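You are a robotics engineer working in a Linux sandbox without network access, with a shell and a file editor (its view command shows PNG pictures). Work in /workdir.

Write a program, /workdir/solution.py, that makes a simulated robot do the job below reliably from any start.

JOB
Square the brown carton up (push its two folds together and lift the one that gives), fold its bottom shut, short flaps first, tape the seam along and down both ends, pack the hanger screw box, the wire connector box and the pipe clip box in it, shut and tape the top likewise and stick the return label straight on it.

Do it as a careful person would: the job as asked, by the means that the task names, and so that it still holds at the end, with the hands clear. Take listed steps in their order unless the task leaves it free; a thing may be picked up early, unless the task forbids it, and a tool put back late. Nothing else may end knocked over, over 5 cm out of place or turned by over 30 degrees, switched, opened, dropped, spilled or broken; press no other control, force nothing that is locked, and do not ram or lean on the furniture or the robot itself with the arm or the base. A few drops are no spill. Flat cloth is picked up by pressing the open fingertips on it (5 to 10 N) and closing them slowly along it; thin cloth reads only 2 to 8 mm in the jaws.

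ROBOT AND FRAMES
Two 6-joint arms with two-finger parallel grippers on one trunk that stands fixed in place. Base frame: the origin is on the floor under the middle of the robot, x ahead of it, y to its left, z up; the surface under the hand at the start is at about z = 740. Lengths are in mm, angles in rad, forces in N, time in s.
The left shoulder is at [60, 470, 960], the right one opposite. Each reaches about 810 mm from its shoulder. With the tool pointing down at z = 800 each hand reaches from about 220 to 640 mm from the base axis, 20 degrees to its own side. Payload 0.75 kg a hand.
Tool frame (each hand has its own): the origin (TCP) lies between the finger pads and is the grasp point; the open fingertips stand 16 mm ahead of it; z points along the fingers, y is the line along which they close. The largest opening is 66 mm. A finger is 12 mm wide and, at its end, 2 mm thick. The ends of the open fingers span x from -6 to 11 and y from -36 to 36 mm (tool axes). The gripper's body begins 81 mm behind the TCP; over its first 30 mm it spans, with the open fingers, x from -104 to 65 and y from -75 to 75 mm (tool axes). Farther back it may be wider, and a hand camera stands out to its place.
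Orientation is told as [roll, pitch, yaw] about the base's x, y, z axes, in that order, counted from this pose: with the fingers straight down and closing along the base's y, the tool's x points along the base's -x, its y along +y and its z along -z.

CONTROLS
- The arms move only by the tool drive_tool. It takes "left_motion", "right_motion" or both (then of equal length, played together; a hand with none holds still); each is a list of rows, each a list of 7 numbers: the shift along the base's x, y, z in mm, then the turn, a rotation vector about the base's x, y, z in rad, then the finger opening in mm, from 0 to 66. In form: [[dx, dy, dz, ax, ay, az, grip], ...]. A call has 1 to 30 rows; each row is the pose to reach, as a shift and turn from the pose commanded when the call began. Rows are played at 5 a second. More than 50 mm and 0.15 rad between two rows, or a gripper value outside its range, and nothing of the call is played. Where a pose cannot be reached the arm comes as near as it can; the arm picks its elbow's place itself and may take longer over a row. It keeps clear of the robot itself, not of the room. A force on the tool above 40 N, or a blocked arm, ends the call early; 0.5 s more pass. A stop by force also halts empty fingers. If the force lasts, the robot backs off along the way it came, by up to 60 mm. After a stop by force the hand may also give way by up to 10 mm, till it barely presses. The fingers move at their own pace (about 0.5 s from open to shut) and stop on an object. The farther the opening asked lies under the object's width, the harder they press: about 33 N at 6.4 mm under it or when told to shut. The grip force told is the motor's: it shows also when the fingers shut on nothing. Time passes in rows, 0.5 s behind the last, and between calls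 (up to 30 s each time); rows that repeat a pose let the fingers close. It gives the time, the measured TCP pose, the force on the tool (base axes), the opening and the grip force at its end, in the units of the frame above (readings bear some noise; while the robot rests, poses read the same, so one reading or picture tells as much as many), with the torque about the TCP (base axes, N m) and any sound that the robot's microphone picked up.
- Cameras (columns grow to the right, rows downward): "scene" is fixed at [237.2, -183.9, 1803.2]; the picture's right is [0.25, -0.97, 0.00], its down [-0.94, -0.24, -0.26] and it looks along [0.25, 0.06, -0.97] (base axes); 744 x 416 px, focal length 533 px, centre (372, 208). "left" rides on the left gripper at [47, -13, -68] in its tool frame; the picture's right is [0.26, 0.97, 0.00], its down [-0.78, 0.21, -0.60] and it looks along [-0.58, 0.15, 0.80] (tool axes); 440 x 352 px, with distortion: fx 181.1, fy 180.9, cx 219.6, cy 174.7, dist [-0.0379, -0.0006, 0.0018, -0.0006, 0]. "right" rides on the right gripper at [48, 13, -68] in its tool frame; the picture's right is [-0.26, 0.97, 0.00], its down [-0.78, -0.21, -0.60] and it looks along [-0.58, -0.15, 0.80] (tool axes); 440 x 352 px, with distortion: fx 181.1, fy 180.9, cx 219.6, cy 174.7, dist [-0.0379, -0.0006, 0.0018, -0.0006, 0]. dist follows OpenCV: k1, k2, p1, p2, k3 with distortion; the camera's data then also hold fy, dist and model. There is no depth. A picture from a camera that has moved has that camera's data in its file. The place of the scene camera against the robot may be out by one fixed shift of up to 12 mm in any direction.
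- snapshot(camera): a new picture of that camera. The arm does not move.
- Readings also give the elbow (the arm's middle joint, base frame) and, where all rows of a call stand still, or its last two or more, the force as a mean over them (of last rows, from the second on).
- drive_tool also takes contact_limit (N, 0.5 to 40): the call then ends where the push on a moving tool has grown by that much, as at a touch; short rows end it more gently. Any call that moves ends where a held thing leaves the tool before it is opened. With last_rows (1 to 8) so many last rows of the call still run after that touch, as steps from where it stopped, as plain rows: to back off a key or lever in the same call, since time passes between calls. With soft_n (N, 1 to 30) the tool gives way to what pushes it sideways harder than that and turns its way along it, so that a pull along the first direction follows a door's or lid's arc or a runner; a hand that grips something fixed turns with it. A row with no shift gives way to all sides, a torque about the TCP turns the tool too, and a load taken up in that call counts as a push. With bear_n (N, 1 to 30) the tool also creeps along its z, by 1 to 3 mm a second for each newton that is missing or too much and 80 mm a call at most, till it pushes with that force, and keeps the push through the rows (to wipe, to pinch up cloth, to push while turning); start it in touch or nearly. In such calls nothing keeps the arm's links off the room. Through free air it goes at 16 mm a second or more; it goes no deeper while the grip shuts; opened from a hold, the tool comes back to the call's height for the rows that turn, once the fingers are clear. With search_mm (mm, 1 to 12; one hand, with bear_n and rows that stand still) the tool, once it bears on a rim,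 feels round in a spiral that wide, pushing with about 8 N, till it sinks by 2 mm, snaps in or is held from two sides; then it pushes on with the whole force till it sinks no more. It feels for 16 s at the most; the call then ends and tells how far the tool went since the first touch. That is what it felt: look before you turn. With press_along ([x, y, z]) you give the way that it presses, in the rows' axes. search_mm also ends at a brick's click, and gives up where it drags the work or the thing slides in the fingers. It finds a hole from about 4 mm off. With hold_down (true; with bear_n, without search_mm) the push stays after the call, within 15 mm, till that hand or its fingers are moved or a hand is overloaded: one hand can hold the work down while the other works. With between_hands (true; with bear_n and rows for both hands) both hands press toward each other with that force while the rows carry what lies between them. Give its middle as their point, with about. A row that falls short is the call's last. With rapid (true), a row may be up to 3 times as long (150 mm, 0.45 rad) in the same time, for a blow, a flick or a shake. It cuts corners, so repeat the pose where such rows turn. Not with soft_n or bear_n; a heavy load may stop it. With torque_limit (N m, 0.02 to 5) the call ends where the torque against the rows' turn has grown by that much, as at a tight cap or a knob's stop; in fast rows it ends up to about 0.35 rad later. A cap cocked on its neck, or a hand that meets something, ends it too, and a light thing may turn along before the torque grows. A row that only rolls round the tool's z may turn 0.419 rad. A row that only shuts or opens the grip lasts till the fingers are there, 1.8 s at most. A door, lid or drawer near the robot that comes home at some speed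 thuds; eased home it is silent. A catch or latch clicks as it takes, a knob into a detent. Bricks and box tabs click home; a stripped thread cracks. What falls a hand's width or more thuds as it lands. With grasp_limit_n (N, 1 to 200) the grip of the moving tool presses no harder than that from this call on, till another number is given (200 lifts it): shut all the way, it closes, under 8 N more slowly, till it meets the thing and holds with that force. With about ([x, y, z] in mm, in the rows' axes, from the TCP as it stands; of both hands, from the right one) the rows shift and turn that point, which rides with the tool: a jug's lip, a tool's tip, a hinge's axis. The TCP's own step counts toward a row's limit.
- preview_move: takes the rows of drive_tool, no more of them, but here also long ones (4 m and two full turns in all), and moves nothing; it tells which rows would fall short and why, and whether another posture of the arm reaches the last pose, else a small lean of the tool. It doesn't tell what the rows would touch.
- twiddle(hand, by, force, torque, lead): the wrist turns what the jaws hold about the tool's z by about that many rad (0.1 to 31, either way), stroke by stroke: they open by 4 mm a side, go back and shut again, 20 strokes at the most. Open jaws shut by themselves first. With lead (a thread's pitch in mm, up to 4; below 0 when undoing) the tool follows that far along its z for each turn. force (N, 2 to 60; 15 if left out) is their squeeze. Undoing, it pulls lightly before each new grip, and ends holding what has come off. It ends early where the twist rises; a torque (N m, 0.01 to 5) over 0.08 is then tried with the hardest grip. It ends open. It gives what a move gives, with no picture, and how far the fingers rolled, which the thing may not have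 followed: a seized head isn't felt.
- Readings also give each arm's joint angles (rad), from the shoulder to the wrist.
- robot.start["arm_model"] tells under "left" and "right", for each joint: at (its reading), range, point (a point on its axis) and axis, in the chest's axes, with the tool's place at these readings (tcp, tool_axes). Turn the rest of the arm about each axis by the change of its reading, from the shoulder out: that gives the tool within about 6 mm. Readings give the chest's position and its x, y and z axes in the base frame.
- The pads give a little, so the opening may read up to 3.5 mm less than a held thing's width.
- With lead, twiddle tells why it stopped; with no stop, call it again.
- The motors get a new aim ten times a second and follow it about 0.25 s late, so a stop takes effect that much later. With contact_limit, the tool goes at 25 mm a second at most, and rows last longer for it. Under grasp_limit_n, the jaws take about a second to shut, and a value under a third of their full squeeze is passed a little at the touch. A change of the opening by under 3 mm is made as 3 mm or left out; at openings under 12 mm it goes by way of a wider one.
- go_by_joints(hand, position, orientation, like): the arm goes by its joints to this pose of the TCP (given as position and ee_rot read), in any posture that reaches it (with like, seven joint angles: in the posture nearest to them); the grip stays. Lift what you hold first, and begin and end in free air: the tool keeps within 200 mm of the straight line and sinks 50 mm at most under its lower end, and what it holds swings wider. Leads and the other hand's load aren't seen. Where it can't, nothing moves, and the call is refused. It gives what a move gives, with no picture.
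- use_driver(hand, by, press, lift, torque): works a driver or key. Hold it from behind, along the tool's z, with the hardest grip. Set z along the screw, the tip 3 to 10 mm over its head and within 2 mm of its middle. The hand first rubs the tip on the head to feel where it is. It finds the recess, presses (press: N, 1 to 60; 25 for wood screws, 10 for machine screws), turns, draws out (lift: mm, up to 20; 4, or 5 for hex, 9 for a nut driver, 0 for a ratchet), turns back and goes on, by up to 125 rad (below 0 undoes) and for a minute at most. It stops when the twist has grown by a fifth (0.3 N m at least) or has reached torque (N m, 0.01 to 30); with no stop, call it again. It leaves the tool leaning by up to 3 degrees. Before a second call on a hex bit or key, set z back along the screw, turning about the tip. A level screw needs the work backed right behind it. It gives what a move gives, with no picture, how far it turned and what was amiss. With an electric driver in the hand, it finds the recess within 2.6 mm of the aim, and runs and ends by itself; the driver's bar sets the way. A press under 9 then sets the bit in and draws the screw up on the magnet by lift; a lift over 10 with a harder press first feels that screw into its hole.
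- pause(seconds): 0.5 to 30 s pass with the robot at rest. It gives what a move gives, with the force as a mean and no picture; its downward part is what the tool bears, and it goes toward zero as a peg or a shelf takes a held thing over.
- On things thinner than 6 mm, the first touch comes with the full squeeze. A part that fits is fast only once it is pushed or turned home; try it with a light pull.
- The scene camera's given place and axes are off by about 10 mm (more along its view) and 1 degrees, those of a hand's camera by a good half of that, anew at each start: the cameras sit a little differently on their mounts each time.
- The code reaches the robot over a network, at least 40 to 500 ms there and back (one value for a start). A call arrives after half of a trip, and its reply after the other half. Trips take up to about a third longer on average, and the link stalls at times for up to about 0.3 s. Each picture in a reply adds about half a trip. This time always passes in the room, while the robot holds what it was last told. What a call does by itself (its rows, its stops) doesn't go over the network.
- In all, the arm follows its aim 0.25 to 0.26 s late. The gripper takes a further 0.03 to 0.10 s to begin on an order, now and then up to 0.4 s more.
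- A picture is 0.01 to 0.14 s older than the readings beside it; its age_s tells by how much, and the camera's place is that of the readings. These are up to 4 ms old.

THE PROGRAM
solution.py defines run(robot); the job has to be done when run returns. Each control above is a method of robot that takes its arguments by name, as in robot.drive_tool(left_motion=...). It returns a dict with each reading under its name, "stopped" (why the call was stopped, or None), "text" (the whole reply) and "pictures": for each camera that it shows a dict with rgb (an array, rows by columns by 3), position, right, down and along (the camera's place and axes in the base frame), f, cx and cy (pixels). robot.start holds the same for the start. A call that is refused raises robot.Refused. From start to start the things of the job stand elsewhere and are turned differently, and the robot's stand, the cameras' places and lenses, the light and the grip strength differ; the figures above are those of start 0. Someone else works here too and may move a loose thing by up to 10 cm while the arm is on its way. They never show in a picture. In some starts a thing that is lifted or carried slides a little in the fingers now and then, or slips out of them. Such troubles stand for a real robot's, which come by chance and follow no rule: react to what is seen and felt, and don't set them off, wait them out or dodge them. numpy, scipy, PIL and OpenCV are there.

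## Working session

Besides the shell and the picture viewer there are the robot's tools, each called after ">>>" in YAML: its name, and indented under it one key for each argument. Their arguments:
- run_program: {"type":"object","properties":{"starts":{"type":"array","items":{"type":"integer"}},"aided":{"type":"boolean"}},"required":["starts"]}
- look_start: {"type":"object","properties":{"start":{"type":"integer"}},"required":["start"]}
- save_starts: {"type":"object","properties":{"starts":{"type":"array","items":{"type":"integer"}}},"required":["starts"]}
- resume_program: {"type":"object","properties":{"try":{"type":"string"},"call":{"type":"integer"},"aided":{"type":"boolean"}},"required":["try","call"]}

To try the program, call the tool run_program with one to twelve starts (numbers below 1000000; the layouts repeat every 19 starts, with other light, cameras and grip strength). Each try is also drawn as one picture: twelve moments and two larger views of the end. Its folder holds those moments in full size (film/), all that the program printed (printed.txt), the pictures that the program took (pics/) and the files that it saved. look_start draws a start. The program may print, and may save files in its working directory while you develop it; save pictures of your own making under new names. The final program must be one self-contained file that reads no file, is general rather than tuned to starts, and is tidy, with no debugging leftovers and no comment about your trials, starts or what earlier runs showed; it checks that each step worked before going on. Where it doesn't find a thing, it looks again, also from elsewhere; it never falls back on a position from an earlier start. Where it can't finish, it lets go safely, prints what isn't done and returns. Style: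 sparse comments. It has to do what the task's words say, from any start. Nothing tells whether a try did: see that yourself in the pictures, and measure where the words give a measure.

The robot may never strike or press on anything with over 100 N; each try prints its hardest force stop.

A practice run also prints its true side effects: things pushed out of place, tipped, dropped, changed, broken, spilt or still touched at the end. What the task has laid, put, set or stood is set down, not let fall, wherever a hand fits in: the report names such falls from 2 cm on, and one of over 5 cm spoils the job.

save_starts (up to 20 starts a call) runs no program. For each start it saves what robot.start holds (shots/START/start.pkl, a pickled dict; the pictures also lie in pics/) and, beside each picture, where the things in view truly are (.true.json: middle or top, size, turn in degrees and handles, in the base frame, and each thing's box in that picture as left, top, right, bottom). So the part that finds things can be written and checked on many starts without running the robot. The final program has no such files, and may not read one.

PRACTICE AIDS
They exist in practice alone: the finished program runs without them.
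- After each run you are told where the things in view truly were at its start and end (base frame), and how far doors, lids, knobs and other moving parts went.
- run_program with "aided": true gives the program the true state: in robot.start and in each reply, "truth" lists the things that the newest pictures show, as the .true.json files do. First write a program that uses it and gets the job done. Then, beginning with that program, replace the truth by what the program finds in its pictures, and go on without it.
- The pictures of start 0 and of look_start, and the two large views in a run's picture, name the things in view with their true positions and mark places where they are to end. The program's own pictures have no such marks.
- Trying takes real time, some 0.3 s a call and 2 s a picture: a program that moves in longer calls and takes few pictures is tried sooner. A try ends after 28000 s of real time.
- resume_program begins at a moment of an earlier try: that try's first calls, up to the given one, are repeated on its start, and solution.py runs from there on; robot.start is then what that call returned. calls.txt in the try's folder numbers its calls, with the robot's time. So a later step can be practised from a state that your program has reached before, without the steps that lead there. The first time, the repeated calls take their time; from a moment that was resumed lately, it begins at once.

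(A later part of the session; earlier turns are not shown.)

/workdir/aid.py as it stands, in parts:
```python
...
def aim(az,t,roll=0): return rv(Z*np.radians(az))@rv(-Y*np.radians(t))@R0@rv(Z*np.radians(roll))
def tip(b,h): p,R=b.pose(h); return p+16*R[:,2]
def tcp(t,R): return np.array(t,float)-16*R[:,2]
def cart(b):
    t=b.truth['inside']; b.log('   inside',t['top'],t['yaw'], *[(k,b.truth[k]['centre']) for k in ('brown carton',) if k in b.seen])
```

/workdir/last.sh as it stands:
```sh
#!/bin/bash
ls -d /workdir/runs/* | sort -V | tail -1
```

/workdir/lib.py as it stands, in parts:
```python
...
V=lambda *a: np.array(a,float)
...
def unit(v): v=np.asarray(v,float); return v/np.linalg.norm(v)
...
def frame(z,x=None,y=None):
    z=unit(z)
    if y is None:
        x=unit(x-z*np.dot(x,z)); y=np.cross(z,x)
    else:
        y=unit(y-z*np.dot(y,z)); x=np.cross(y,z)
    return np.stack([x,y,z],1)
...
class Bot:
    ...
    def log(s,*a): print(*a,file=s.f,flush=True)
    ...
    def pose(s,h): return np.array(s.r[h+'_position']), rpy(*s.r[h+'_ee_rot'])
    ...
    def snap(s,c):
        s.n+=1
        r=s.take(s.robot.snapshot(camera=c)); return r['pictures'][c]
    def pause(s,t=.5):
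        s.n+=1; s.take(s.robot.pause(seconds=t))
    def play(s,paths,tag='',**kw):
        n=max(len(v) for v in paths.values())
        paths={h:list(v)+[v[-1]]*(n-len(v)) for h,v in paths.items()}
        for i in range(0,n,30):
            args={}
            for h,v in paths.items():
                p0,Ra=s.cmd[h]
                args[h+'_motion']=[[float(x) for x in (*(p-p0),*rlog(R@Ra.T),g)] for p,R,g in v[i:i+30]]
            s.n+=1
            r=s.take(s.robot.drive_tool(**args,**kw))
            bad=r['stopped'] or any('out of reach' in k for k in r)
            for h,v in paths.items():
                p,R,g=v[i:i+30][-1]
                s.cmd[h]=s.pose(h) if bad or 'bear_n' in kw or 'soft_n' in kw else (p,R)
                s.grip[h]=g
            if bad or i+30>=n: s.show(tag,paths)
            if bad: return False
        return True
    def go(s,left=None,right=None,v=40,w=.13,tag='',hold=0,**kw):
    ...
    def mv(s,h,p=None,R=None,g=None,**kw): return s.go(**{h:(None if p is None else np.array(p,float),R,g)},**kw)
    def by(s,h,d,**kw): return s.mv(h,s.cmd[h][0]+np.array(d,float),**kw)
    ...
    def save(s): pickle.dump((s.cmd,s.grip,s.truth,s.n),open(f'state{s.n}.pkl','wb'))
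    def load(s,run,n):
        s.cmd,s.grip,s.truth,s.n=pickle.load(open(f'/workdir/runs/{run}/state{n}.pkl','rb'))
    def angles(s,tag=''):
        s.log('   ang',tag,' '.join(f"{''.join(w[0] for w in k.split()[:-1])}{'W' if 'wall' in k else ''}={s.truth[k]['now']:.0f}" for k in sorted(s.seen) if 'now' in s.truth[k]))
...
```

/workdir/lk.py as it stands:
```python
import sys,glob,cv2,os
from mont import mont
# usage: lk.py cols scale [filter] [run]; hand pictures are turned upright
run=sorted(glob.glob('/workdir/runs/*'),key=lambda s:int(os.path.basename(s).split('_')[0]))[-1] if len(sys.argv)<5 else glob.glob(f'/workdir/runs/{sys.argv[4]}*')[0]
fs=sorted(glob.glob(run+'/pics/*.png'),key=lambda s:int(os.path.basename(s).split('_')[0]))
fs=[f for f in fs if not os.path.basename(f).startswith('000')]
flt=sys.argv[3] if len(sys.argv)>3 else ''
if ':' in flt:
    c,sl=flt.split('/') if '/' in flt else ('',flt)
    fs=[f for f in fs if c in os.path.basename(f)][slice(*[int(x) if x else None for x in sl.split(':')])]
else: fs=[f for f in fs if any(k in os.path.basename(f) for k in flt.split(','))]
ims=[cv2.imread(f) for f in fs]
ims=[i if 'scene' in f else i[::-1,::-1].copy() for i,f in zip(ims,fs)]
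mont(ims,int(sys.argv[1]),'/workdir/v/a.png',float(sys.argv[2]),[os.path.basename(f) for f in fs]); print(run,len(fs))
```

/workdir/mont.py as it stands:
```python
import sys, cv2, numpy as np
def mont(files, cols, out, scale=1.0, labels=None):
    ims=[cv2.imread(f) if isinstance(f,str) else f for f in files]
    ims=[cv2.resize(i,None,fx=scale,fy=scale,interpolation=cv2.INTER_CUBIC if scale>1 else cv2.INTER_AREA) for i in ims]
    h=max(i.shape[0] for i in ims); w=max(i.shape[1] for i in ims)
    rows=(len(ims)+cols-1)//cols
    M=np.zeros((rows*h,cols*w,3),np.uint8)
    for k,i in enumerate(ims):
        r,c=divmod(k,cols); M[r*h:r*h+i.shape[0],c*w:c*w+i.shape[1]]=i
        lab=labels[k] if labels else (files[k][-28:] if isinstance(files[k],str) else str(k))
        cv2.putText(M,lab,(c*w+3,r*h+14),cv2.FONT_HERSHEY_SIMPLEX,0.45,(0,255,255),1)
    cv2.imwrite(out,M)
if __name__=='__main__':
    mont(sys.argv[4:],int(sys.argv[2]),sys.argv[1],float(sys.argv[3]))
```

View /workdir/v/a.png

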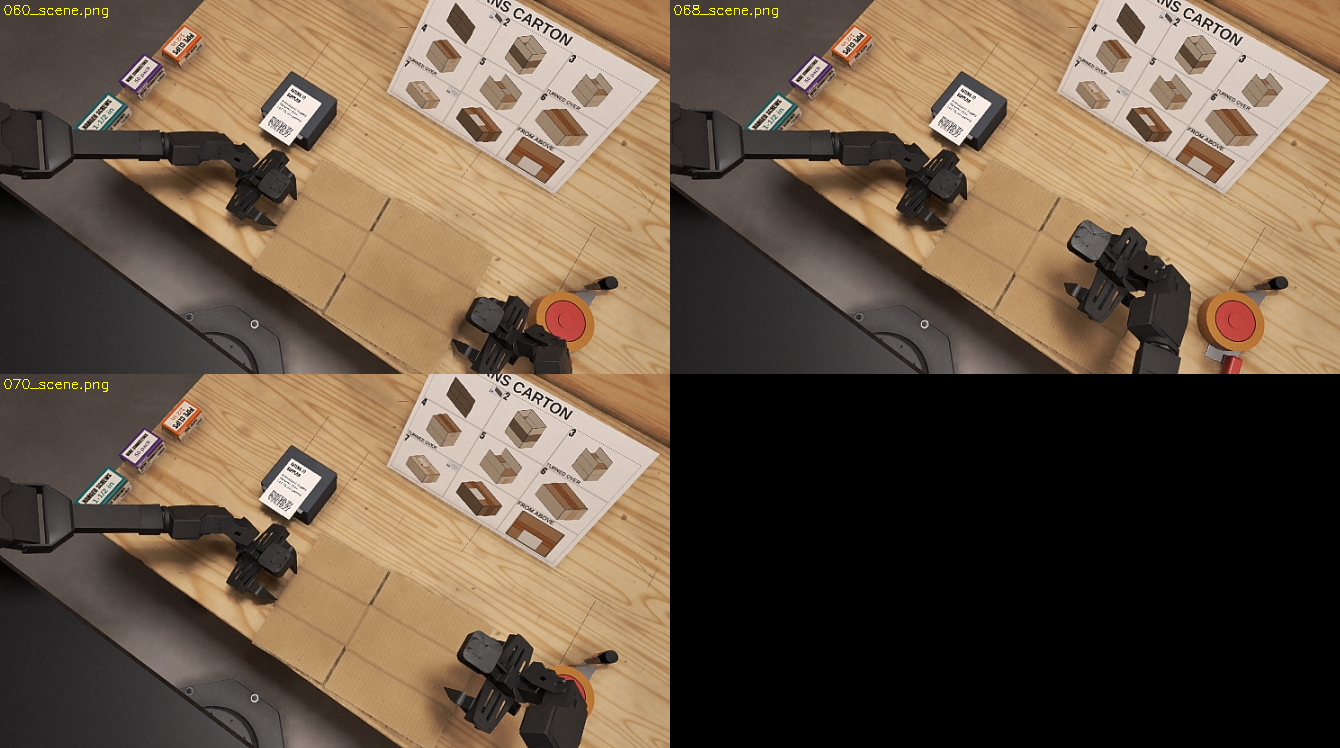

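```bash
cd /workdir; cat >> aid.py <<'E'
def press(b,h,n=5,rows=12,d=(0,0,-1),**kw):
    b.go(**{h:(None,None,None)},hold=rows-1,bear_n=n,press_along=list(d),tag='press',**kw)
E
cat > exp.py <<'E'
from aid import *
def run(robot):
    b=Bot(robot); b.load('004_start5',34)
    R=aim(0,0)
    b.mv('right',[520,-230,785],R); press(b,'right',6)
    b.by('right',[-100,40,0],v=15,bear_n=6); b.by('right',[0,0,80]); cart(b)
    RL=aim(-90,40); RR=aim(90,30)
    t=b.truth['inside']['top']; x=t[0]+45; yl=t[1]+120
    b.go(left=(tcp([x,yl+20,900],RL),RL),right=(tcp([x,yl-430,900],RR),RR))
    b.go(left=(tcp([x,yl+15,765],RL),RL),right=(tcp([x,yl-430,760],RR),RR))
    press(b,'left',4,hold_down=True); press(b,'right',3)
    b.log(tip(b,'left'),tip(b,'right'))
    b.save()
    z0=tip(b,'right')[2]
    b.mv('right',tcp([x,yl-385,z0],RR),v=5)
    b.snap('scene'); b.snap('right'); b.snap('left');b.angles(); cart(b)
    yl=b.truth['inside']['top'][1]+120
    for a in (10,20,35,50,70,90):
        a=np.radians(a)
        b.mv('right',tcp([x,yl-240-150*np.cos(a),z0+150*np.sin(a)],RR),v=10)
        b.angles(); cart(b)
    b.snap('scene'); b.save()
    b.by('right',[0,-100,0],v=10)
    b.snap('scene'); b.angles()
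    b.pause(10); b.angles()
E
```

```text
(no output)
```

>>> resume_program:
  try: "004_start5"
  call: 34
  aided: true

```text
start 5: the program ran to its end; ended at 101 s after 22 calls; force stops 0; side effects: rt carton is still touched; picture: runs/007_start5/film.png
truly, at the start (base frame, mm): hanger screw box middle [398.0, 162.0, 760.0], turned 84.0 degrees; brown carton inside top [475.0, -165.0, 828.0], turned -90.0 degrees; wire connector box middle [503.0, 227.0, 760.0], turned -74.0 degrees; pipe clip box middle [512.0, 92.0, 758.0], turned 139.0 degrees; return label middle [620.0, 80.0, 815.0], turned -90.0 degrees; brown carton left bottom flap middle [430.0, -130.0, 749.0], turned to 0.0 degrees (shut 90.0, open 0.0); brown carton front bottom flap middle [426.0, -165.0, 742.0], turned to 0.0 degrees (shut 90.0, open 0.0); brown carton left wall middle [520.0, -130.0, 749.0], turned to 2.0 degrees (shut 90.0, open 0.0); brown carton back bottom flap middle [426.0, -335.0, 752.0], turned to 0.0 degrees (shut 90.0, open 0.0); brown carton back wall middle [520.0, -335.0, 752.0], turned to 178.0 degrees (shut 90.0, open 0.0); brown carton left top flap middle [610.0, -130.0, 749.0], turned to 0.0 degrees (shut 90.0, open 0.0); brown carton front top flap middle [614.0, -165.0, 742.0], turned to 0.0 degrees (shut 90.0, open 0.0); label feeder middle [646.0, 80.0, 777.0], turned -90.0 degrees; brown carton back top flap middle [614.0, -335.0, 752.0], turned to 0.0 degrees (shut 90.0, open 0.0)
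truly, at the end (base frame, mm): brown carton middle [455.0, -122.0, 746.0], turned -91.0 degrees; hanger screw box middle [400.0, 419.0, 760.0], turned 0.0 degrees; brown carton inside top [411.0, -125.0, 833.0], turned -91.0 degrees; wire connector box middle [527.0, 419.0, 760.0], turned 0.0 degrees; pipe clip box middle [638.0, 399.0, 758.0], turned 179.0 degrees; return label middle [620.0, 80.0, 815.0], turned -90.0 degrees; brown carton left wall middle [456.0, -88.0, 754.0], turned to 2.0 degrees (shut 90.0, open 0.0); brown carton left bottom flap middle [366.0, -86.0, 754.0], turned to 0.0 degrees (shut 90.0, open 0.0); brown carton left top flap middle [546.0, -89.0, 754.0], turned to 0.0 degrees (shut 90.0, open 0.0); brown carton front bottom flap middle [361.0, -121.0, 746.0], turned to 0.0 degrees (shut 90.0, open 0.0); brown carton back wall middle [453.0, -293.0, 750.0], turned to 178.0 degrees (shut 90.0, open 0.0); brown carton front top flap middle [549.0, -124.0, 746.0], turned to 0.0 degrees (shut 90.0, open 0.0); brown carton back top flap middle [547.0, -294.0, 750.0], turned to 0.0 degrees (shut 90.0, open 0.0); brown carton back bottom flap middle [359.0, -291.0, 750.0], turned to 0.0 degrees (shut 90.0, open 0.0); label feeder middle [646.0, 80.0, 777.0], turned -90.0 degrees; red tape gun middle [544.0, -596.0, 769.0], turned 10.0 degrees
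truly, parts that move: brown carton left bottom flap turns from 90 (shut) to 0 (open) degrees: 0 at the start, 0 to 0 on the way, 0 at the end; brown carton front bottom flap turns from 90 (shut) to 0 (open) degrees: 0 at the start, 0 to 0 on the way, 0 at the end; brown carton left wall turns from 90 (shut) to 0 (open) degrees: 2 at the start, 2 to 2 on the way, 2 at the end; brown carton back bottom flap turns from 90 (shut) to 0 (open) degrees: 0 at the start, 0 to 0 on the way, 0 at the end; brown carton back wall turns from 90 (shut) to 0 (open) degrees: 178 at the start, 178 to 178 on the way, 178 at the end; brown carton left top flap turns from 90 (shut) to 0 (open) degrees: 0 at the start, 0 to 0 on the way, 0 at the end; brown carton front top flap turns from 90 (shut) to 0 (open) degrees: 0 at the start, 0 to 0 on the way, 0 at the end; brown carton back top flap turns from 90 (shut) to 0 (open) degrees: 0 at the start, 0 to 0 on the way, 0 at the end
```

```bash
cd /workdir; cut -c1-150 $(./last.sh)/log.txt | grep -v "stopped in"; python3 lk.py 3 0.8 1:
```

```text
#35  R p [ 513 -232  786] e [0.01 0.01 0.  ] lag [ 7  2 -1] F [-12  -6   2] g 66.0 0
#36 press R p [ 516 -232  769] e [ 0.01  0.   -0.01] lag [0 0 0] F [-10  -5   9] g 66.0 0
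#37  R p [ 436 -201  770] e [ 0.02 -0.03 -0.  ] lag [0 0 0] F [14  3  9] g 66.0 0
#38  R p [ 413 -195  827] e [-0.01  0.02  0.  ] lag [23 -6 23] F [ 0  0 -6] g 66.0 0
   inside [413.0, -137.0, 828.0] -95.0
#39  L p [455  15 910] e [-0.03 -0.69 -1.57] lag [ 3 -2  2] F [-10   9   0] g 66.0 0
#39  R p [ 437 -444  904] e [ 0.02 -0.5   1.56] lag [ 21 -11  10] F [-10   1  -1] g 66.0 0
#40  L p [456  12 780] e [-0.03 -0.69 -1.57] lag [ 2 -3 -3] F [-3  3  4] g 66.0 0
#40  R p [ 441 -444  769] e [ 0.   -0.5   1.58] lag [ 17 -10   5] F [ 2 -1  5] g 66.0 0
#41 press L p [456  12 764] e [-0.03 -0.7  -1.56] lag [0 0 0] F [-7  7  7] g 66.0 0
#42 press R p [ 439 -444  759] e [ 0.   -0.51  1.58] lag [0 0 0] F [-2 -2  7] g 65.6 0
[456.11   1.09 751.37] [ 439.31 -436.36  744.7 ]
#43  R p [ 457 -421  759] e [ 0.   -0.5   1.56] lag [ 1 11 -1] F [-12  -4  15] g 65.2 0
   ang  bb=0 bt=0 bW=178 fb=0 lb=0 lt=0 lW=2 rb=0 rt=0 rW=2
   inside [410.0, -124.0, 833.0] -90.0 ('brown carton', [454.0, -121.0, 747.0])
#47  R p [ 455 -399  773] e [ 0.02 -0.51  1.56] lag [ 3 -1 12] F [ 8 -1 -9] g 66.0 0
   ang  bb=0 bt=0 bW=178 fb=0 lb=0 lt=0 lW=2 rb=0 rt=0 rW=2
   inside [410.0, -124.0, 832.0] -91.0 ('brown carton', [455.0, -122.0, 746.0])
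#48  R p [ 454 -394  797] e [ 0.03 -0.51  1.55] lag [ 4  1 13] F [ 6 -1 -6] g 66.0 0
   ang  bb=0 bt=0 bW=178 fb=0 lb=0 lt=0 lW=2 rb=0 rt=0 rW=2
   inside [410.0, -124.0, 832.0] -91.0 ('brown carton', [455.0, -122.0, 746.0])
#49  R p [ 452 -376  830] e [ 0.04 -0.5   1.55] lag [ 6  1 14] F [ 2  0 -7] g 66.0 0
   ang  bb=0 bt=0 bW=178 fb=0 lb=0 lt=0 lW=2 rb=0 rt=0 rW=2
   inside [410.0, -124.0, 832.0] -91.0 ('brown carton', [455.0, -122.0, 746.0])
#50  R p [ 453 -350  859] e [ 0.04 -0.5   1.55] lag [ 5  1 15] F [-1  0 -8] g 66.0 0
   ang  bb=0 bt=0 bW=178 fb=0 lb=0 lt=0 lW=2 rb=0 rt=0 rW=2
   inside [410.0, -125.0, 832.0] -91.0 ('brown carton', [455.0, -122.0, 746.0])
#51  R p [ 453 -304  883] e [ 0.04 -0.5   1.55] lag [ 5  1 17] F [ 0  0 -8] g 66.0 0
   ang  bb=0 bt=0 bW=178 fb=0 ft=0 lb=0 lt=0 lW=2 rt=0 rW=2
   inside [410.0, -125.0, 832.0] -91.0 ('brown carton', [455.0, -122.0, 746.0])
#52  R p [ 454 -254  900] e [ 0.03 -0.5   1.56] lag [4 2 8] F [-8 -3 -1] g 66.0 0
   ang  bb=0 bt=0 bW=178 fb=0 ft=0 lb=0 lt=0 lW=2 rt=0 rW=2
   inside [410.0, -125.0, 832.0] -91.0 ('brown carton', [455.0, -122.0, 746.0])
#54  R p [ 458 -350  898] e [ 0.03 -0.5   1.55] lag [ 0 -2 11] F [11  1 -4] g 66.0 0
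   ang  bt=0 bW=178 fb=0 ft=0 lb=0 lt=0 lW=2 rb=0 rt=0 rW=2
   ang  bt=0 bW=178 fb=0 ft=0 lb=0 lt=0 lW=2 rb=0 rt=0 rW=2
/workdir/runs/007_start5 5
```

View /workdir/v/a.png

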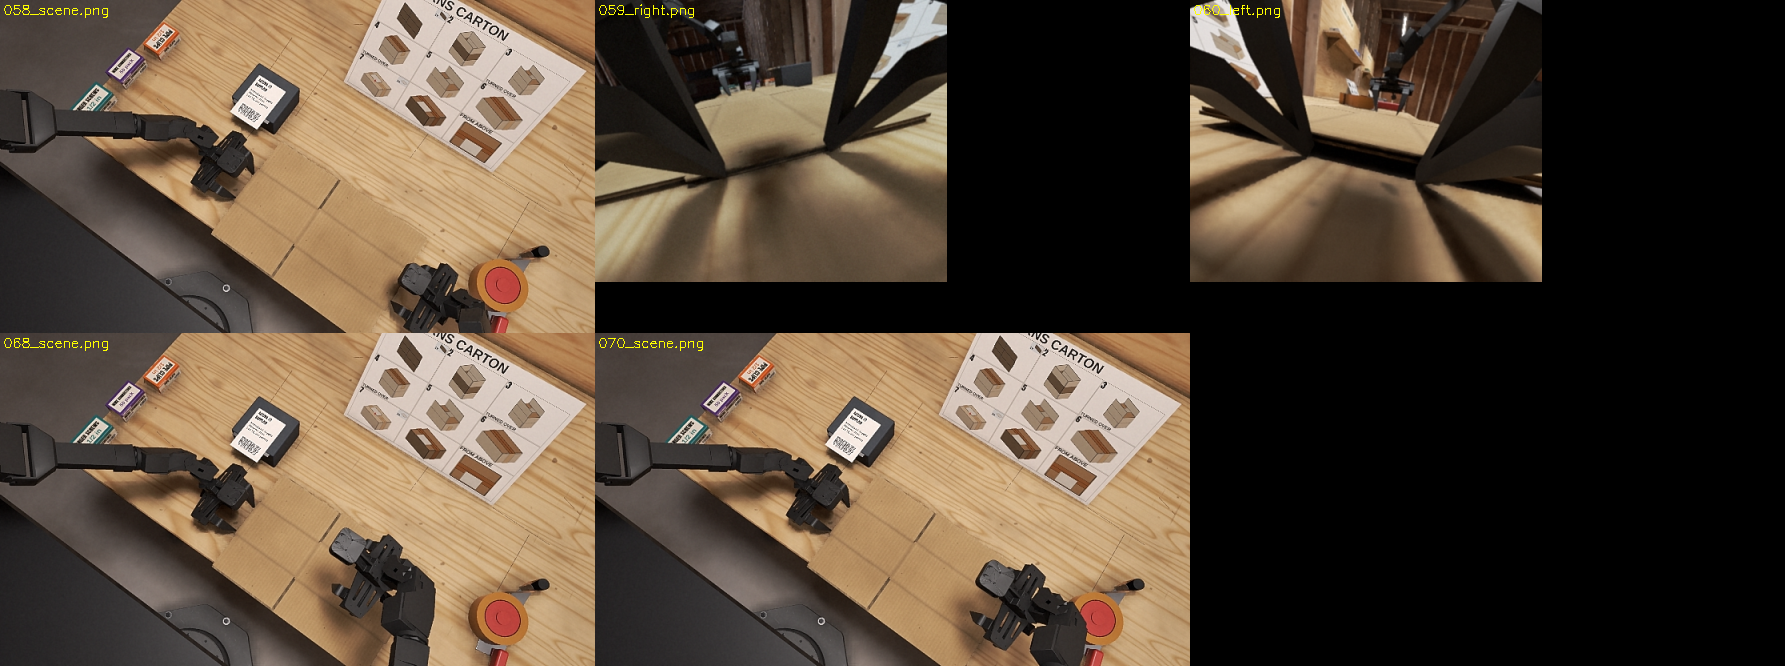

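```bash
cd /workdir; python3 - <<'E'
import re
s=open('lib.py').read()
s=s.replace("s.cmd[h]=s.pose(h) if bad or 'bear_n' in kw or 'soft_n' in kw else (p,R)","""if r['stopped'] and 'as far along' in r['stopped']:
                    way=np.array([s.cmd[h][0]]+[x[0] for x in v[i:i+30]]); q=s.pose(h)[0]
                    t=np.linspace(0,len(way)-1,20*len(way)); W=np.stack([np.interp(t,range(len(way)),way[:,a]) for a in range(3)],1)
                    j=np.argmin(np.linalg.norm(W-q,axis=1)); s.cmd[h]=(W[j],v[i+max(0,int(round(t[j]))-1)][1])
                elif bad or 'soft_n' in kw: s.cmd[h]=s.pose(h)
                elif 'bear_n' in kw:
                    d=unit(kw.get('press_along',R[:,2])); s.cmd[h]=(p+d*((s.pose(h)[0]-p)@d),R)
                else: s.cmd[h]=(p,R)""")
open('lib.py','w').write(s)
E
cat >> aid.py <<'E'
CAM={'left':(V(47,-13,-68),np.array([[.26,.97,0],[-.78,.21,-.6],[-.58,.15,.8]]).T),'right':(V(48,13,-68),np.array([[-.26,.97,0],[-.78,-.21,-.6],[-.58,-.15,.8]]).T)}
def campose(h,eye,at,up=Z):
    o,C=CAM[h]; u,_,vt=np.linalg.svd(C); C=u@vt
    R=frame(np.array(at,float)-eye,y=up)@C.T
    return np.array(eye,float)-R@o,R
E
cat > exp.py <<'E'
from aid import *
def run(robot):
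    b=Bot(robot); b.load('004_start5',34)
    P=V(380,-130,940)
    b.go(left=campose('left',V(380,100,1000),P+V(0,0,20)),right=(P,aim(0,0),66))
    b.snap('left'); b.mv('right',g=0,hold=2); b.mv('right',R=aim(90,0)); b.snap('left')
    b.mv('right',g=66,hold=2);b.snap('left')
    b.mv('left',*campose('left',V(380,160,1050),P+V(0,0,120))); b.snap('left')
    b.mv('right',R=aim(0,0)); b.snap('left')
    b.mv('right',V(400,-400,1000))
    b.mv('left',*campose('left',V(330,100,920),V(230,-200,800))); b.snap('left')
E
```

```text
(no output)
```

>>> resume_program:
  try: "004_start5"
  call: 34

```text
start 5: the program ran to its end; ended at 76 s after 14 calls; force stops 0; side effects: none; picture: runs/008_start5/film.png
truly, at the start (base frame, mm): hanger screw box middle [398.0, 162.0, 760.0], turned 84.0 degrees; brown carton inside top [475.0, -165.0, 828.0], turned -90.0 degrees; wire connector box middle [503.0, 227.0, 760.0], turned -74.0 degrees; pipe clip box middle [512.0, 92.0, 758.0], turned 139.0 degrees; return label middle [620.0, 80.0, 815.0], turned -90.0 degrees; brown carton left bottom flap middle [430.0, -130.0, 749.0], turned to 0.0 degrees (shut 90.0, open 0.0); brown carton front bottom flap middle [426.0, -165.0, 742.0], turned to 0.0 degrees (shut 90.0, open 0.0); brown carton left wall middle [520.0, -130.0, 749.0], turned to 2.0 degrees (shut 90.0, open 0.0); brown carton back bottom flap middle [426.0, -335.0, 752.0], turned to 0.0 degrees (shut 90.0, open 0.0); brown carton back wall middle [520.0, -335.0, 752.0], turned to 178.0 degrees (shut 90.0, open 0.0); brown carton left top flap middle [610.0, -130.0, 749.0], turned to 0.0 degrees (shut 90.0, open 0.0); brown carton front top flap middle [614.0, -165.0, 742.0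], turned to 0.0 degrees (shut 90.0, open 0.0); label feeder middle [646.0, 80.0, 777.0], turned -90.0 degrees; brown carton back top flap middle [614.0, -335.0, 752.0], turned to 0.0 degrees (shut 90.0, open 0.0)
truly, at the end (base frame, mm): brown carton middle [520.0, -165.0, 742.0], turned -90.0 degrees; hanger screw box middle [400.0, 419.0, 760.0], turned 0.0 degrees; brown carton inside top [475.0, -165.0, 828.0], turned -90.0 degrees; wire connector box middle [527.0, 419.0, 760.0], turned 0.0 degrees; pipe clip box middle [638.0, 399.0, 758.0], turned 179.0 degrees; return label middle [620.0, 80.0, 815.0], turned -90.0 degrees; brown carton left bottom flap middle [430.0, -130.0, 749.0], turned to 0.0 degrees (shut 90.0, open 0.0); brown carton back bottom flap middle [426.0, -335.0, 752.0], turned to 0.0 degrees (shut 90.0, open 0.0); brown carton front bottom flap middle [426.0, -165.0, 742.0], turned to 0.0 degrees (shut 90.0, open 0.0); brown carton back wall middle [520.0, -335.0, 752.0], turned to 178.0 degrees (shut 90.0, open 0.0); brown carton left wall middle [520.0, -130.0, 749.0], turned to 2.0 degrees (shut 90.0, open 0.0); brown carton back top flap middle [614.0, -335.0, 752.0], turned to 0.0 degrees (shut 90.0, open 0.0); red tape gun middle [544.0, -596.0, 769.0], turned 10.0 degrees; label feeder middle [646.0, 80.0, 777.0], turned -90.0 degrees; brown carton left top flap middle [610.0, -130.0, 749.0], turned to 0.0 degrees (shut 90.0, open 0.0); brown carton front top flap middle [614.0, -165.0, 742.0], turned to 0.0 degrees (shut 90.0, open 0.0)
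truly, parts that move: brown carton left bottom flap turns from 90 (shut) to 0 (open) degrees: 0 at the start, 0 to 0 on the way, 0 at the end; brown carton front bottom flap turns from 90 (shut) to 0 (open) degrees: 0 at the start, 0 to 0 on the way, 0 at the end; brown carton left wall turns from 90 (shut) to 0 (open) degrees: 2 at the start, 2 to 2 on the way, 2 at the end; brown carton back bottom flap turns from 90 (shut) to 0 (open) degrees: 0 at the start, 0 to 0 on the way, 0 at the end; brown carton back wall turns from 90 (shut) to 0 (open) degrees: 178 at the start, 178 to 178 on the way, 178 at the end; brown carton left top flap turns from 90 (shut) to 0 (open) degrees: 0 at the start, 0 to 0 on the way, 0 at the end; brown carton front top flap turns from 90 (shut) to 0 (open) degrees: 0 at the start, 0 to 0 on the way, 0 at the end; brown carton back top flap turns from 90 (shut) to 0 (open) degrees: 0 at the start, 0 to 0 on the way, 0 at the end
```

```bash
cd /workdir; cut -c1-150 $(./last.sh)/log.txt | grep -v "stopped in"; python3 lk.py 3 1.4 1:
```

```text
#35  L p [379  19 981] e [ 0.2  -0.73 -1.91] lag [ 1 -1  3] F [-9  6 -1] g 66.0 0
#35  R p [ 378 -134  940] e [0.01 0.   0.  ] lag [2 4 0] F [-9 -9 -2] g 66.0 0
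#37  R p [ 379 -134  939] e [ 0. -0.  0.] lag [1 4 1] F [ -9 -10  -2] g 0.0 26
#38  R p [ 377 -131  940] e [0.03 0.   1.56] lag [3 1 0] F [ -9 -10  -3] g 0.0 25
#40  R p [ 377 -131  940] e [0.03 0.   1.57] lag [3 1 0] F [-8 -8 -2] g 66.0 0
#42  L p [ 385   74 1044] e [ 0.3  -0.91 -1.98] lag [-5  2  7] F [ 9 -8  0] g 66.0 0
#44  R p [ 380 -132  936] e [-0.    0.01  0.  ] lag [0 2 4] F [8 8 2] g 66.0 0
#46  R p [ 402 -401  998] e [ 0.01  0.01 -0.  ] lag [-2  1  2] F [11  2  1] g 66.0 0
#47  L p [302  29 891] e [ 0.13 -0.55 -2.19] lag [ 4 -2 -2] F [-6  8  1] g 66.0 0
/workdir/runs/008_start5 6
```

View /workdir/v/a.png

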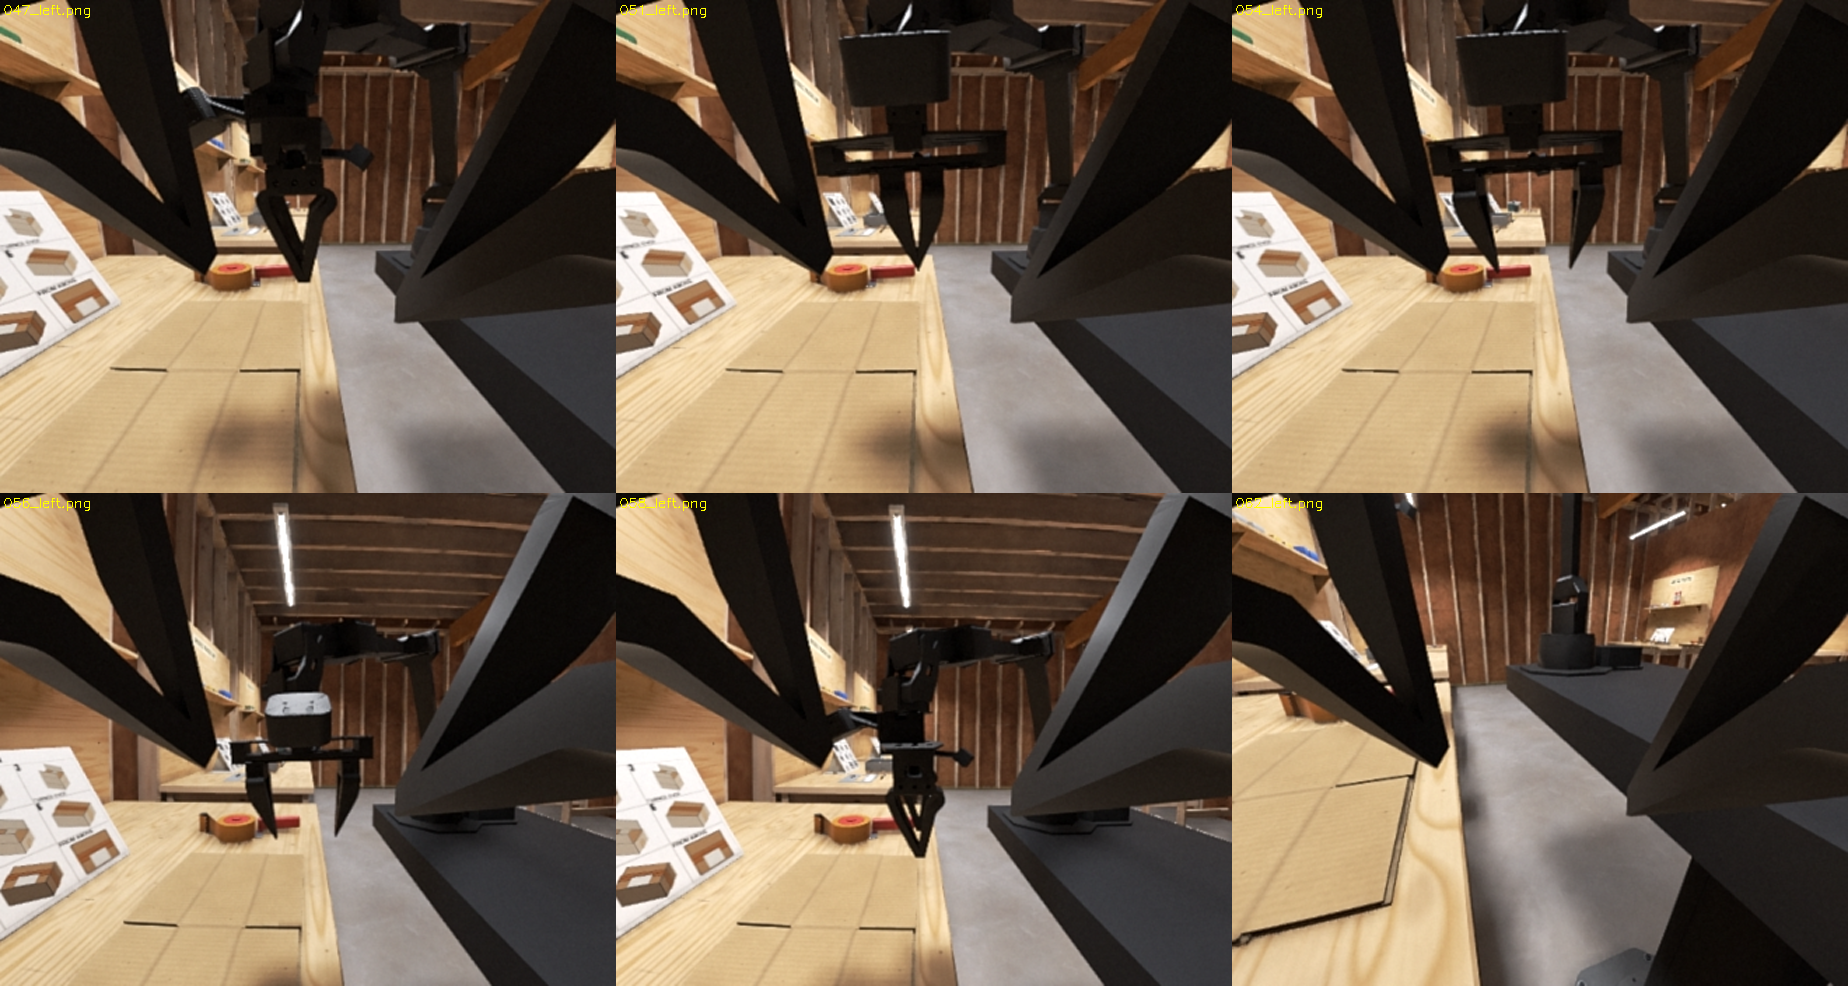

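```bash
cd /workdir; cat >> aid.py <<'E'
def st(b,tag=''):
    T=b.truth; g=lambda k:(round(T[k]['now']) if k in b.seen else '-')
    w=[T[k]['now'] if k!='back wall' else 180-T[k]['now'] for k in ('left wall','right wall','back wall') if k in b.seen]
    b.log(f"   {tag} in={T['inside']['top']}/{T['inside']['yaw']:.0f} W={w[:1]} B(lrfb)=",*[g(s+' bottom flap') for s in ('left','right','front','back')],'T=',*[g(s+' top flap') for s in ('left','right','front','back')], 'bw',T['back wall']['pivot'] if 'back wall' in b.seen else '')
E
cat > exp.py <<'E'
from aid import *
def run(robot):
    b=Bot(robot); b.load('004_start5',34)
    R=aim(0,0)
    b.mv('right',[520,-230,785],R); press(b,'right',6)
    b.by('right',[-125,50,0],v=15,bear_n=6); b.by('right',[0,0,80]); cart(b)
    RL=aim(-90,15); RR=aim(90,42)
    t=b.truth['inside']['top']; x=t[0]+45; yl=t[1]+120
    b.go(left=(tcp([x-10,yl+20,830],RL),RL),right=(tcp([x,yl-430,900],RR),RR))
    b.go(left=(tcp([x-10,yl+15,765],RL),RL),right=(tcp([x,yl-430,760],RR),RR))
    press(b,'left',4,hold_down=True); press(b,'right',2)
    b.log(tip(b,'left'),tip(b,'right')); b.snap('scene')
    b.save()
    b.by('right',[0,20,1],v=5); st(b)
    for i in range(2):
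        press(b,'right',12,d=(0,1,0)); st(b)
    b.snap('right'); b.snap('left'); b.snap('scene'); b.save()
    for i in range(6):
        b.by('right',[0,0,10],v=2,bear_n=12,press_along=[0,1,0]); st(b)
        if i in (1,5): b.snap('right'); b.snap('left'); b.snap('scene')
E
```

```text
(no output)
```

>>> resume_program:
  try: "004_start5"
  call: 34
  aided: true

```text
start 5: the program ran to its end; ended at 95 s after 27 calls; force stops 0; side effects: rt carton is still touched; rt carton right is still touched; rt carton back is still touched; rt carton left is still touched; picture: runs/009_start5/film.png
truly, at the start (base frame, mm): hanger screw box middle [398.0, 162.0, 760.0], turned 84.0 degrees; brown carton inside top [475.0, -165.0, 828.0], turned -90.0 degrees; wire connector box middle [503.0, 227.0, 760.0], turned -74.0 degrees; pipe clip box middle [512.0, 92.0, 758.0], turned 139.0 degrees; return label middle [620.0, 80.0, 815.0], turned -90.0 degrees; brown carton left bottom flap middle [430.0, -130.0, 749.0], turned to 0.0 degrees (shut 90.0, open 0.0); brown carton front bottom flap middle [426.0, -165.0, 742.0], turned to 0.0 degrees (shut 90.0, open 0.0); brown carton left wall middle [520.0, -130.0, 749.0], turned to 2.0 degrees (shut 90.0, open 0.0); brown carton back bottom flap middle [426.0, -335.0, 752.0], turned to 0.0 degrees (shut 90.0, open 0.0); brown carton back wall middle [520.0, -335.0, 752.0], turned to 178.0 degrees (shut 90.0, open 0.0); brown carton left top flap middle [610.0, -130.0, 749.0], turned to 0.0 degrees (shut 90.0, open 0.0); brown carton front top flap middle [614.0, -165.0, 742.0], turned to 0.0 degrees (shut 90.0, open 0.0); label feeder middle [646.0, 80.0, 777.0], turned -90.0 degrees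; brown carton back top flap middle [614.0, -335.0, 752.0], turned to 0.0 degrees (shut 90.0, open 0.0)
truly, at the end (base frame, mm): brown carton middle [412.0, -96.0, 742.0], turned -90.0 degrees; hanger screw box middle [400.0, 419.0, 760.0], turned 0.0 degrees; brown carton inside top [368.0, -96.0, 829.0], turned -90.0 degrees; wire connector box middle [527.0, 419.0, 760.0], turned 0.0 degrees; pipe clip box middle [638.0, 399.0, 758.0], turned 179.0 degrees; return label middle [620.0, 80.0, 815.0], turned -90.0 degrees; brown carton left wall middle [412.0, -55.0, 776.0], turned to 21.0 degrees (shut 90.0, open 0.0); brown carton right wall middle [413.0, -296.0, 772.0], turned to 21.0 degrees (shut 90.0, open 0.0); brown carton left top flap middle [502.0, -54.0, 776.0], turned to 0.0 degrees (shut 90.0, open 0.0); brown carton left bottom flap middle [322.0, -55.0, 776.0], turned to 0.0 degrees (shut 90.0, open 0.0); brown carton back wall middle [413.0, -255.0, 806.0], turned to 159.0 degrees (shut 90.0, open 0.0); brown carton right top flap middle [503.0, -296.0, 772.0], turned to -0.0 degrees (shut 90.0, open 0.0); brown carton right bottom flap middle [323.0, -296.0, 772.0], turned to -0.0 degrees (shut 90.0, open 0.0); brown carton front top flap middle [506.0, -96.0, 742.0], turned to 0.0 degrees (shut 90.0, open 0.0); brown carton front bottom flap middle [318.0, -96.0, 742.0], turned to 0.0 degrees (shut 90.0, open 0.0); brown carton back top flap middle [506.0, -254.0, 806.0], turned to 0.0 degrees (shut 90.0, open 0.0)
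truly, parts that move: brown carton left bottom flap turns from 90 (shut) to 0 (open) degrees: 0 at the start, 0 to 0 on the way, 0 at the end; brown carton front bottom flap turns from 90 (shut) to 0 (open) degrees: 0 at the start, 0 to 0 on the way, 0 at the end; brown carton left wall turns from 90 (shut) to 0 (open) degrees: 2 at the start, 2 to 21 on the way, 21 at the end; brown carton back bottom flap turns from 90 (shut) to 0 (open) degrees: 0 at the start, 0 to 0 on the way, 0 at the end; brown carton back wall turns from 90 (shut) to 0 (open) degrees: 178 at the start, 159 to 178 on the way, 159 at the end; brown carton left top flap turns from 90 (shut) to 0 (open) degrees: 0 at the start, 0 to 0 on the way, 0 at the end; brown carton front top flap turns from 90 (shut) to 0 (open) degrees: 0 at the start, 0 to 0 on the way, 0 at the end; brown carton back top flap turns from 90 (shut) to 0 (open) degrees: 0 at the start, 0 to 0 on the way, 0 at the end
```

```bash
cd /workdir; cut -c1-150 $(./last.sh)/log.txt | grep -v "stopped in"; python3 lk.py 3 0.8 2:
```

```text
#35  R p [ 514 -232  786] e [0.01 0.   0.  ] lag [ 6  2 -1] F [-12  -6   2] g 66.0 0
#36 press R p [ 516 -231  769] e [ 0.01 -0.   -0.01] lag [4 1 0] F [-7 -3 10] g 66.0 0
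#37  R p [ 408 -187  770] e [ 0.02 -0.03  0.  ] lag [-13   7   0] F [12  4 10] g 66.0 0
#38  R p [ 389 -186  828] e [-0.01  0.01  0.  ] lag [ 6  6 21] F [ 0  0 -6] g 66.0 0
   inside [366.0, -122.0, 828.0] -90.0
#39  L p [397  26 844] e [-0.02 -0.26 -1.57] lag [ 4 -3  1] F [-9 11  0] g 66.0 0
#39  R p [ 406 -440  904] e [ 0.03 -0.74  1.56] lag [ 5 -3  8] F [-9  2  0] g 66.0 0
#40  L p [401  21 784] e [-0.02 -0.26 -1.56] lag [ 0 -4 -3] F [-3  4  3] g 66.0 0
#40  R p [ 407 -441  767] e [ 0.02 -0.74  1.57] lag [ 4 -1  5] F [0 0 5] g 66.0 0
#41 press L p [401  20 762] e [-0.02 -0.26 -1.57] lag [ 0 -2  0] F [-3  5 11] g 66.0 0
#42 press R p [ 405 -441  756] e [ 0.03 -0.75  1.56] lag [ 6 -2  0] F [-5  0  5] g 66.0 0
[400.81  15.53 746.16] [ 404.47 -429.83  744.17]
#44  R p [ 408 -423  755] e [ 0.02 -0.75  1.57] lag [3 0 2] F [ 6 -3 -1] g 66.0 0
    in=[364.0, -118.0, 828.0]/-89 W=[2.0] B(lrfb)= 0 - 0 0 T= 0 - 0 0 bw [414.0, -406.0, 750.0]
#45 press R p [ 412 -413  754] e [ 0.01 -0.74  1.54] lag [-1  0  3] F [  4 -13   2] g 65.6 0
    in=[366.0, -107.0, 829.0]/-90 W=[2.0] B(lrfb)= 0 - 0 0 T= 0 - 0 0 bw [410.0, -397.0, 750.0]
#46 press R p [ 413 -409  754] e [ 0.01 -0.74  1.54] lag [-2  0  2] F [  6 -14   2] g 65.6 0
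    in=[367.0, -104.0, 829.0]/-90 W=[2.0] B(lrfb)= 0 - 0 0 T= 0 - 0 0 bw [412.0, -394.0, 750.0]
#50  R p [ 411 -403  758] e [ 0.01 -0.73  1.55] lag [0 0 9] F [  7 -10  -9] g 66.0 0
    in=[367.0, -98.0, 828.0]/-90 W=[3.2] B(lrfb)= 0 0 0 0 T= 0 0 0 - bw [413.0, -388.0, 753.0]
#51  R p [ 412 -400  768] e [ 0.01 -0.73  1.55] lag [-1  0  9] F [  7 -12  -9] g 66.0 0
    in=[367.0, -96.0, 828.0]/-90 W=[6.4] B(lrfb)= 0 0 0 - T= 0 0 0 0 bw [413.0, -385.0, 763.0]
#55  R p [ 412 -398  778] e [ 0.01 -0.73  1.55] lag [-1  0  8] F [  6 -13  -8] g 66.0 0
    in=[368.0, -96.0, 829.0]/-90 W=[9.9] B(lrfb)= 0 0 0 - T= 0 0 0 0 bw [413.0, -383.0, 773.0]
#56  R p [ 413 -395  788] e [ 0.01 -0.73  1.55] lag [-2  0  9] F [  7 -12  -7] g 66.0 0
    in=[368.0, -96.0, 828.0]/-90 W=[13.3] B(lrfb)= 0 0 0 - T= 0 0 0 0 bw [413.0, -381.0, 783.0]
#57  R p [ 414 -393  798] e [ 0.01 -0.73  1.55] lag [-2  0  8] F [  9 -12  -6] g 66.0 0
    in=[368.0, -96.0, 828.0]/-90 W=[16.9] B(lrfb)= 0 0 0 - T= 0 0 0 0 bw [413.0, -378.0, 793.0]
#58  R p [ 413 -390  809] e [ 0.01 -0.73  1.54] lag [-2  0  8] F [  8 -12  -6] g 66.0 0
    in=[368.0, -96.0, 829.0]/-90 W=[20.5] B(lrfb)= 0 0 0 - T= 0 0 0 0 bw [413.0, -375.0, 803.0]
/workdir/runs/009_start5 9
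```

View /workdir/v/a.png

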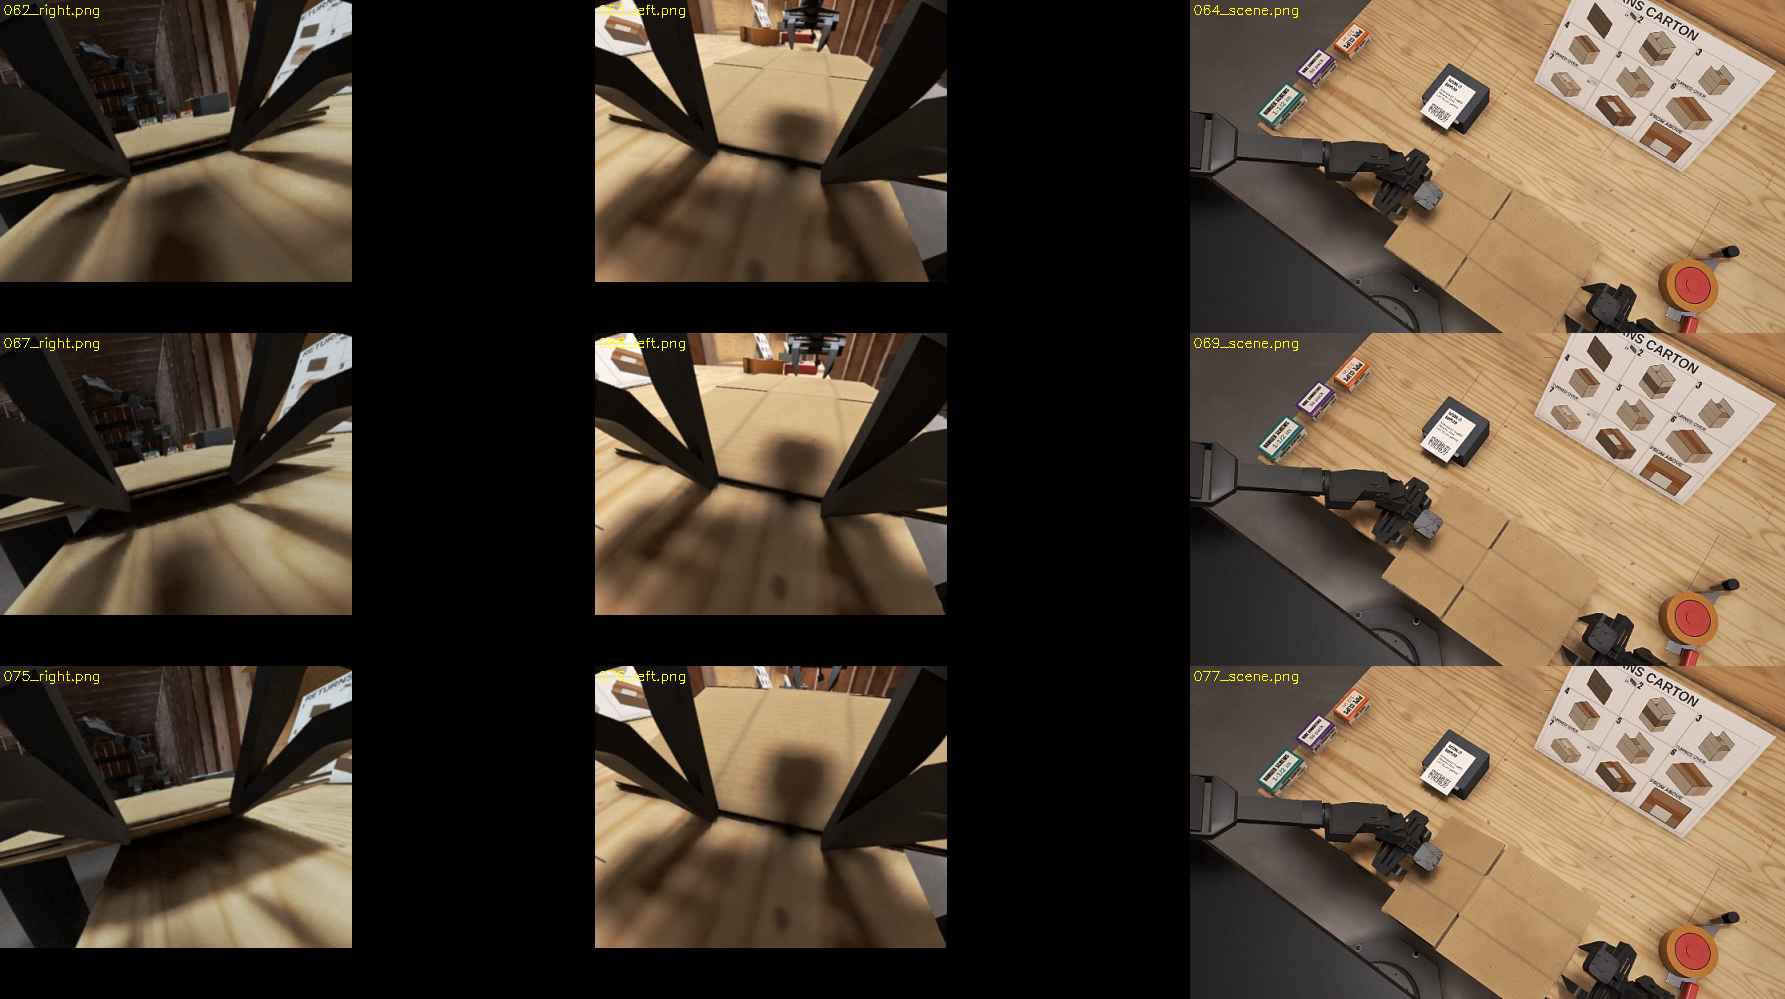

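```bash
cd /workdir; tail -1 runs/009_start5/calls.txt; cat > exp.py <<'E'
from aid import *
def run(robot):
    b=Bot(robot)
    RL=aim(-90,55); RR=aim(90,42)
    b.cmd['right']=(b.pose('right')[0]+V(0,0,8),RR)
    t=tip(b,'left'); b.mv('left',tcp(t+V(0,0,2),RL),RL,w=.08)
    b.snap('scene'); st(b)
    x=411; yh=-216
    def arc(a0,a1,r=172):
        b.go(right=[(tcp([x,yh-r*np.cos(a)-3,743+r*np.sin(a)],RR),RR) for a in np.radians(np.linspace(a0,a1,1+max(1,int(abs(a1-a0)/4)))[1:])]); st(b,a1)
    arc(22,35,170); arc(35,50,165); arc(50,70,160); arc(70,90,155)
    b.snap('scene'); b.save()
    b.by('right',[0,-90,0],v=10); st(b); b.pause(10); st(b)
    b.snap('scene')
    arc(70,110,150)
    b.by('right',[0,-110,0],v=10); st(b); b.pause(10); st(b)
    arc(75,125,150); b.snap('scene')
    b.by('right',[0,-130,20],v=10); st(b); b.pause(10); st(b)
    b.snap('scene'); b.save()
E
```

```text
61 95.2 s snapshot
```

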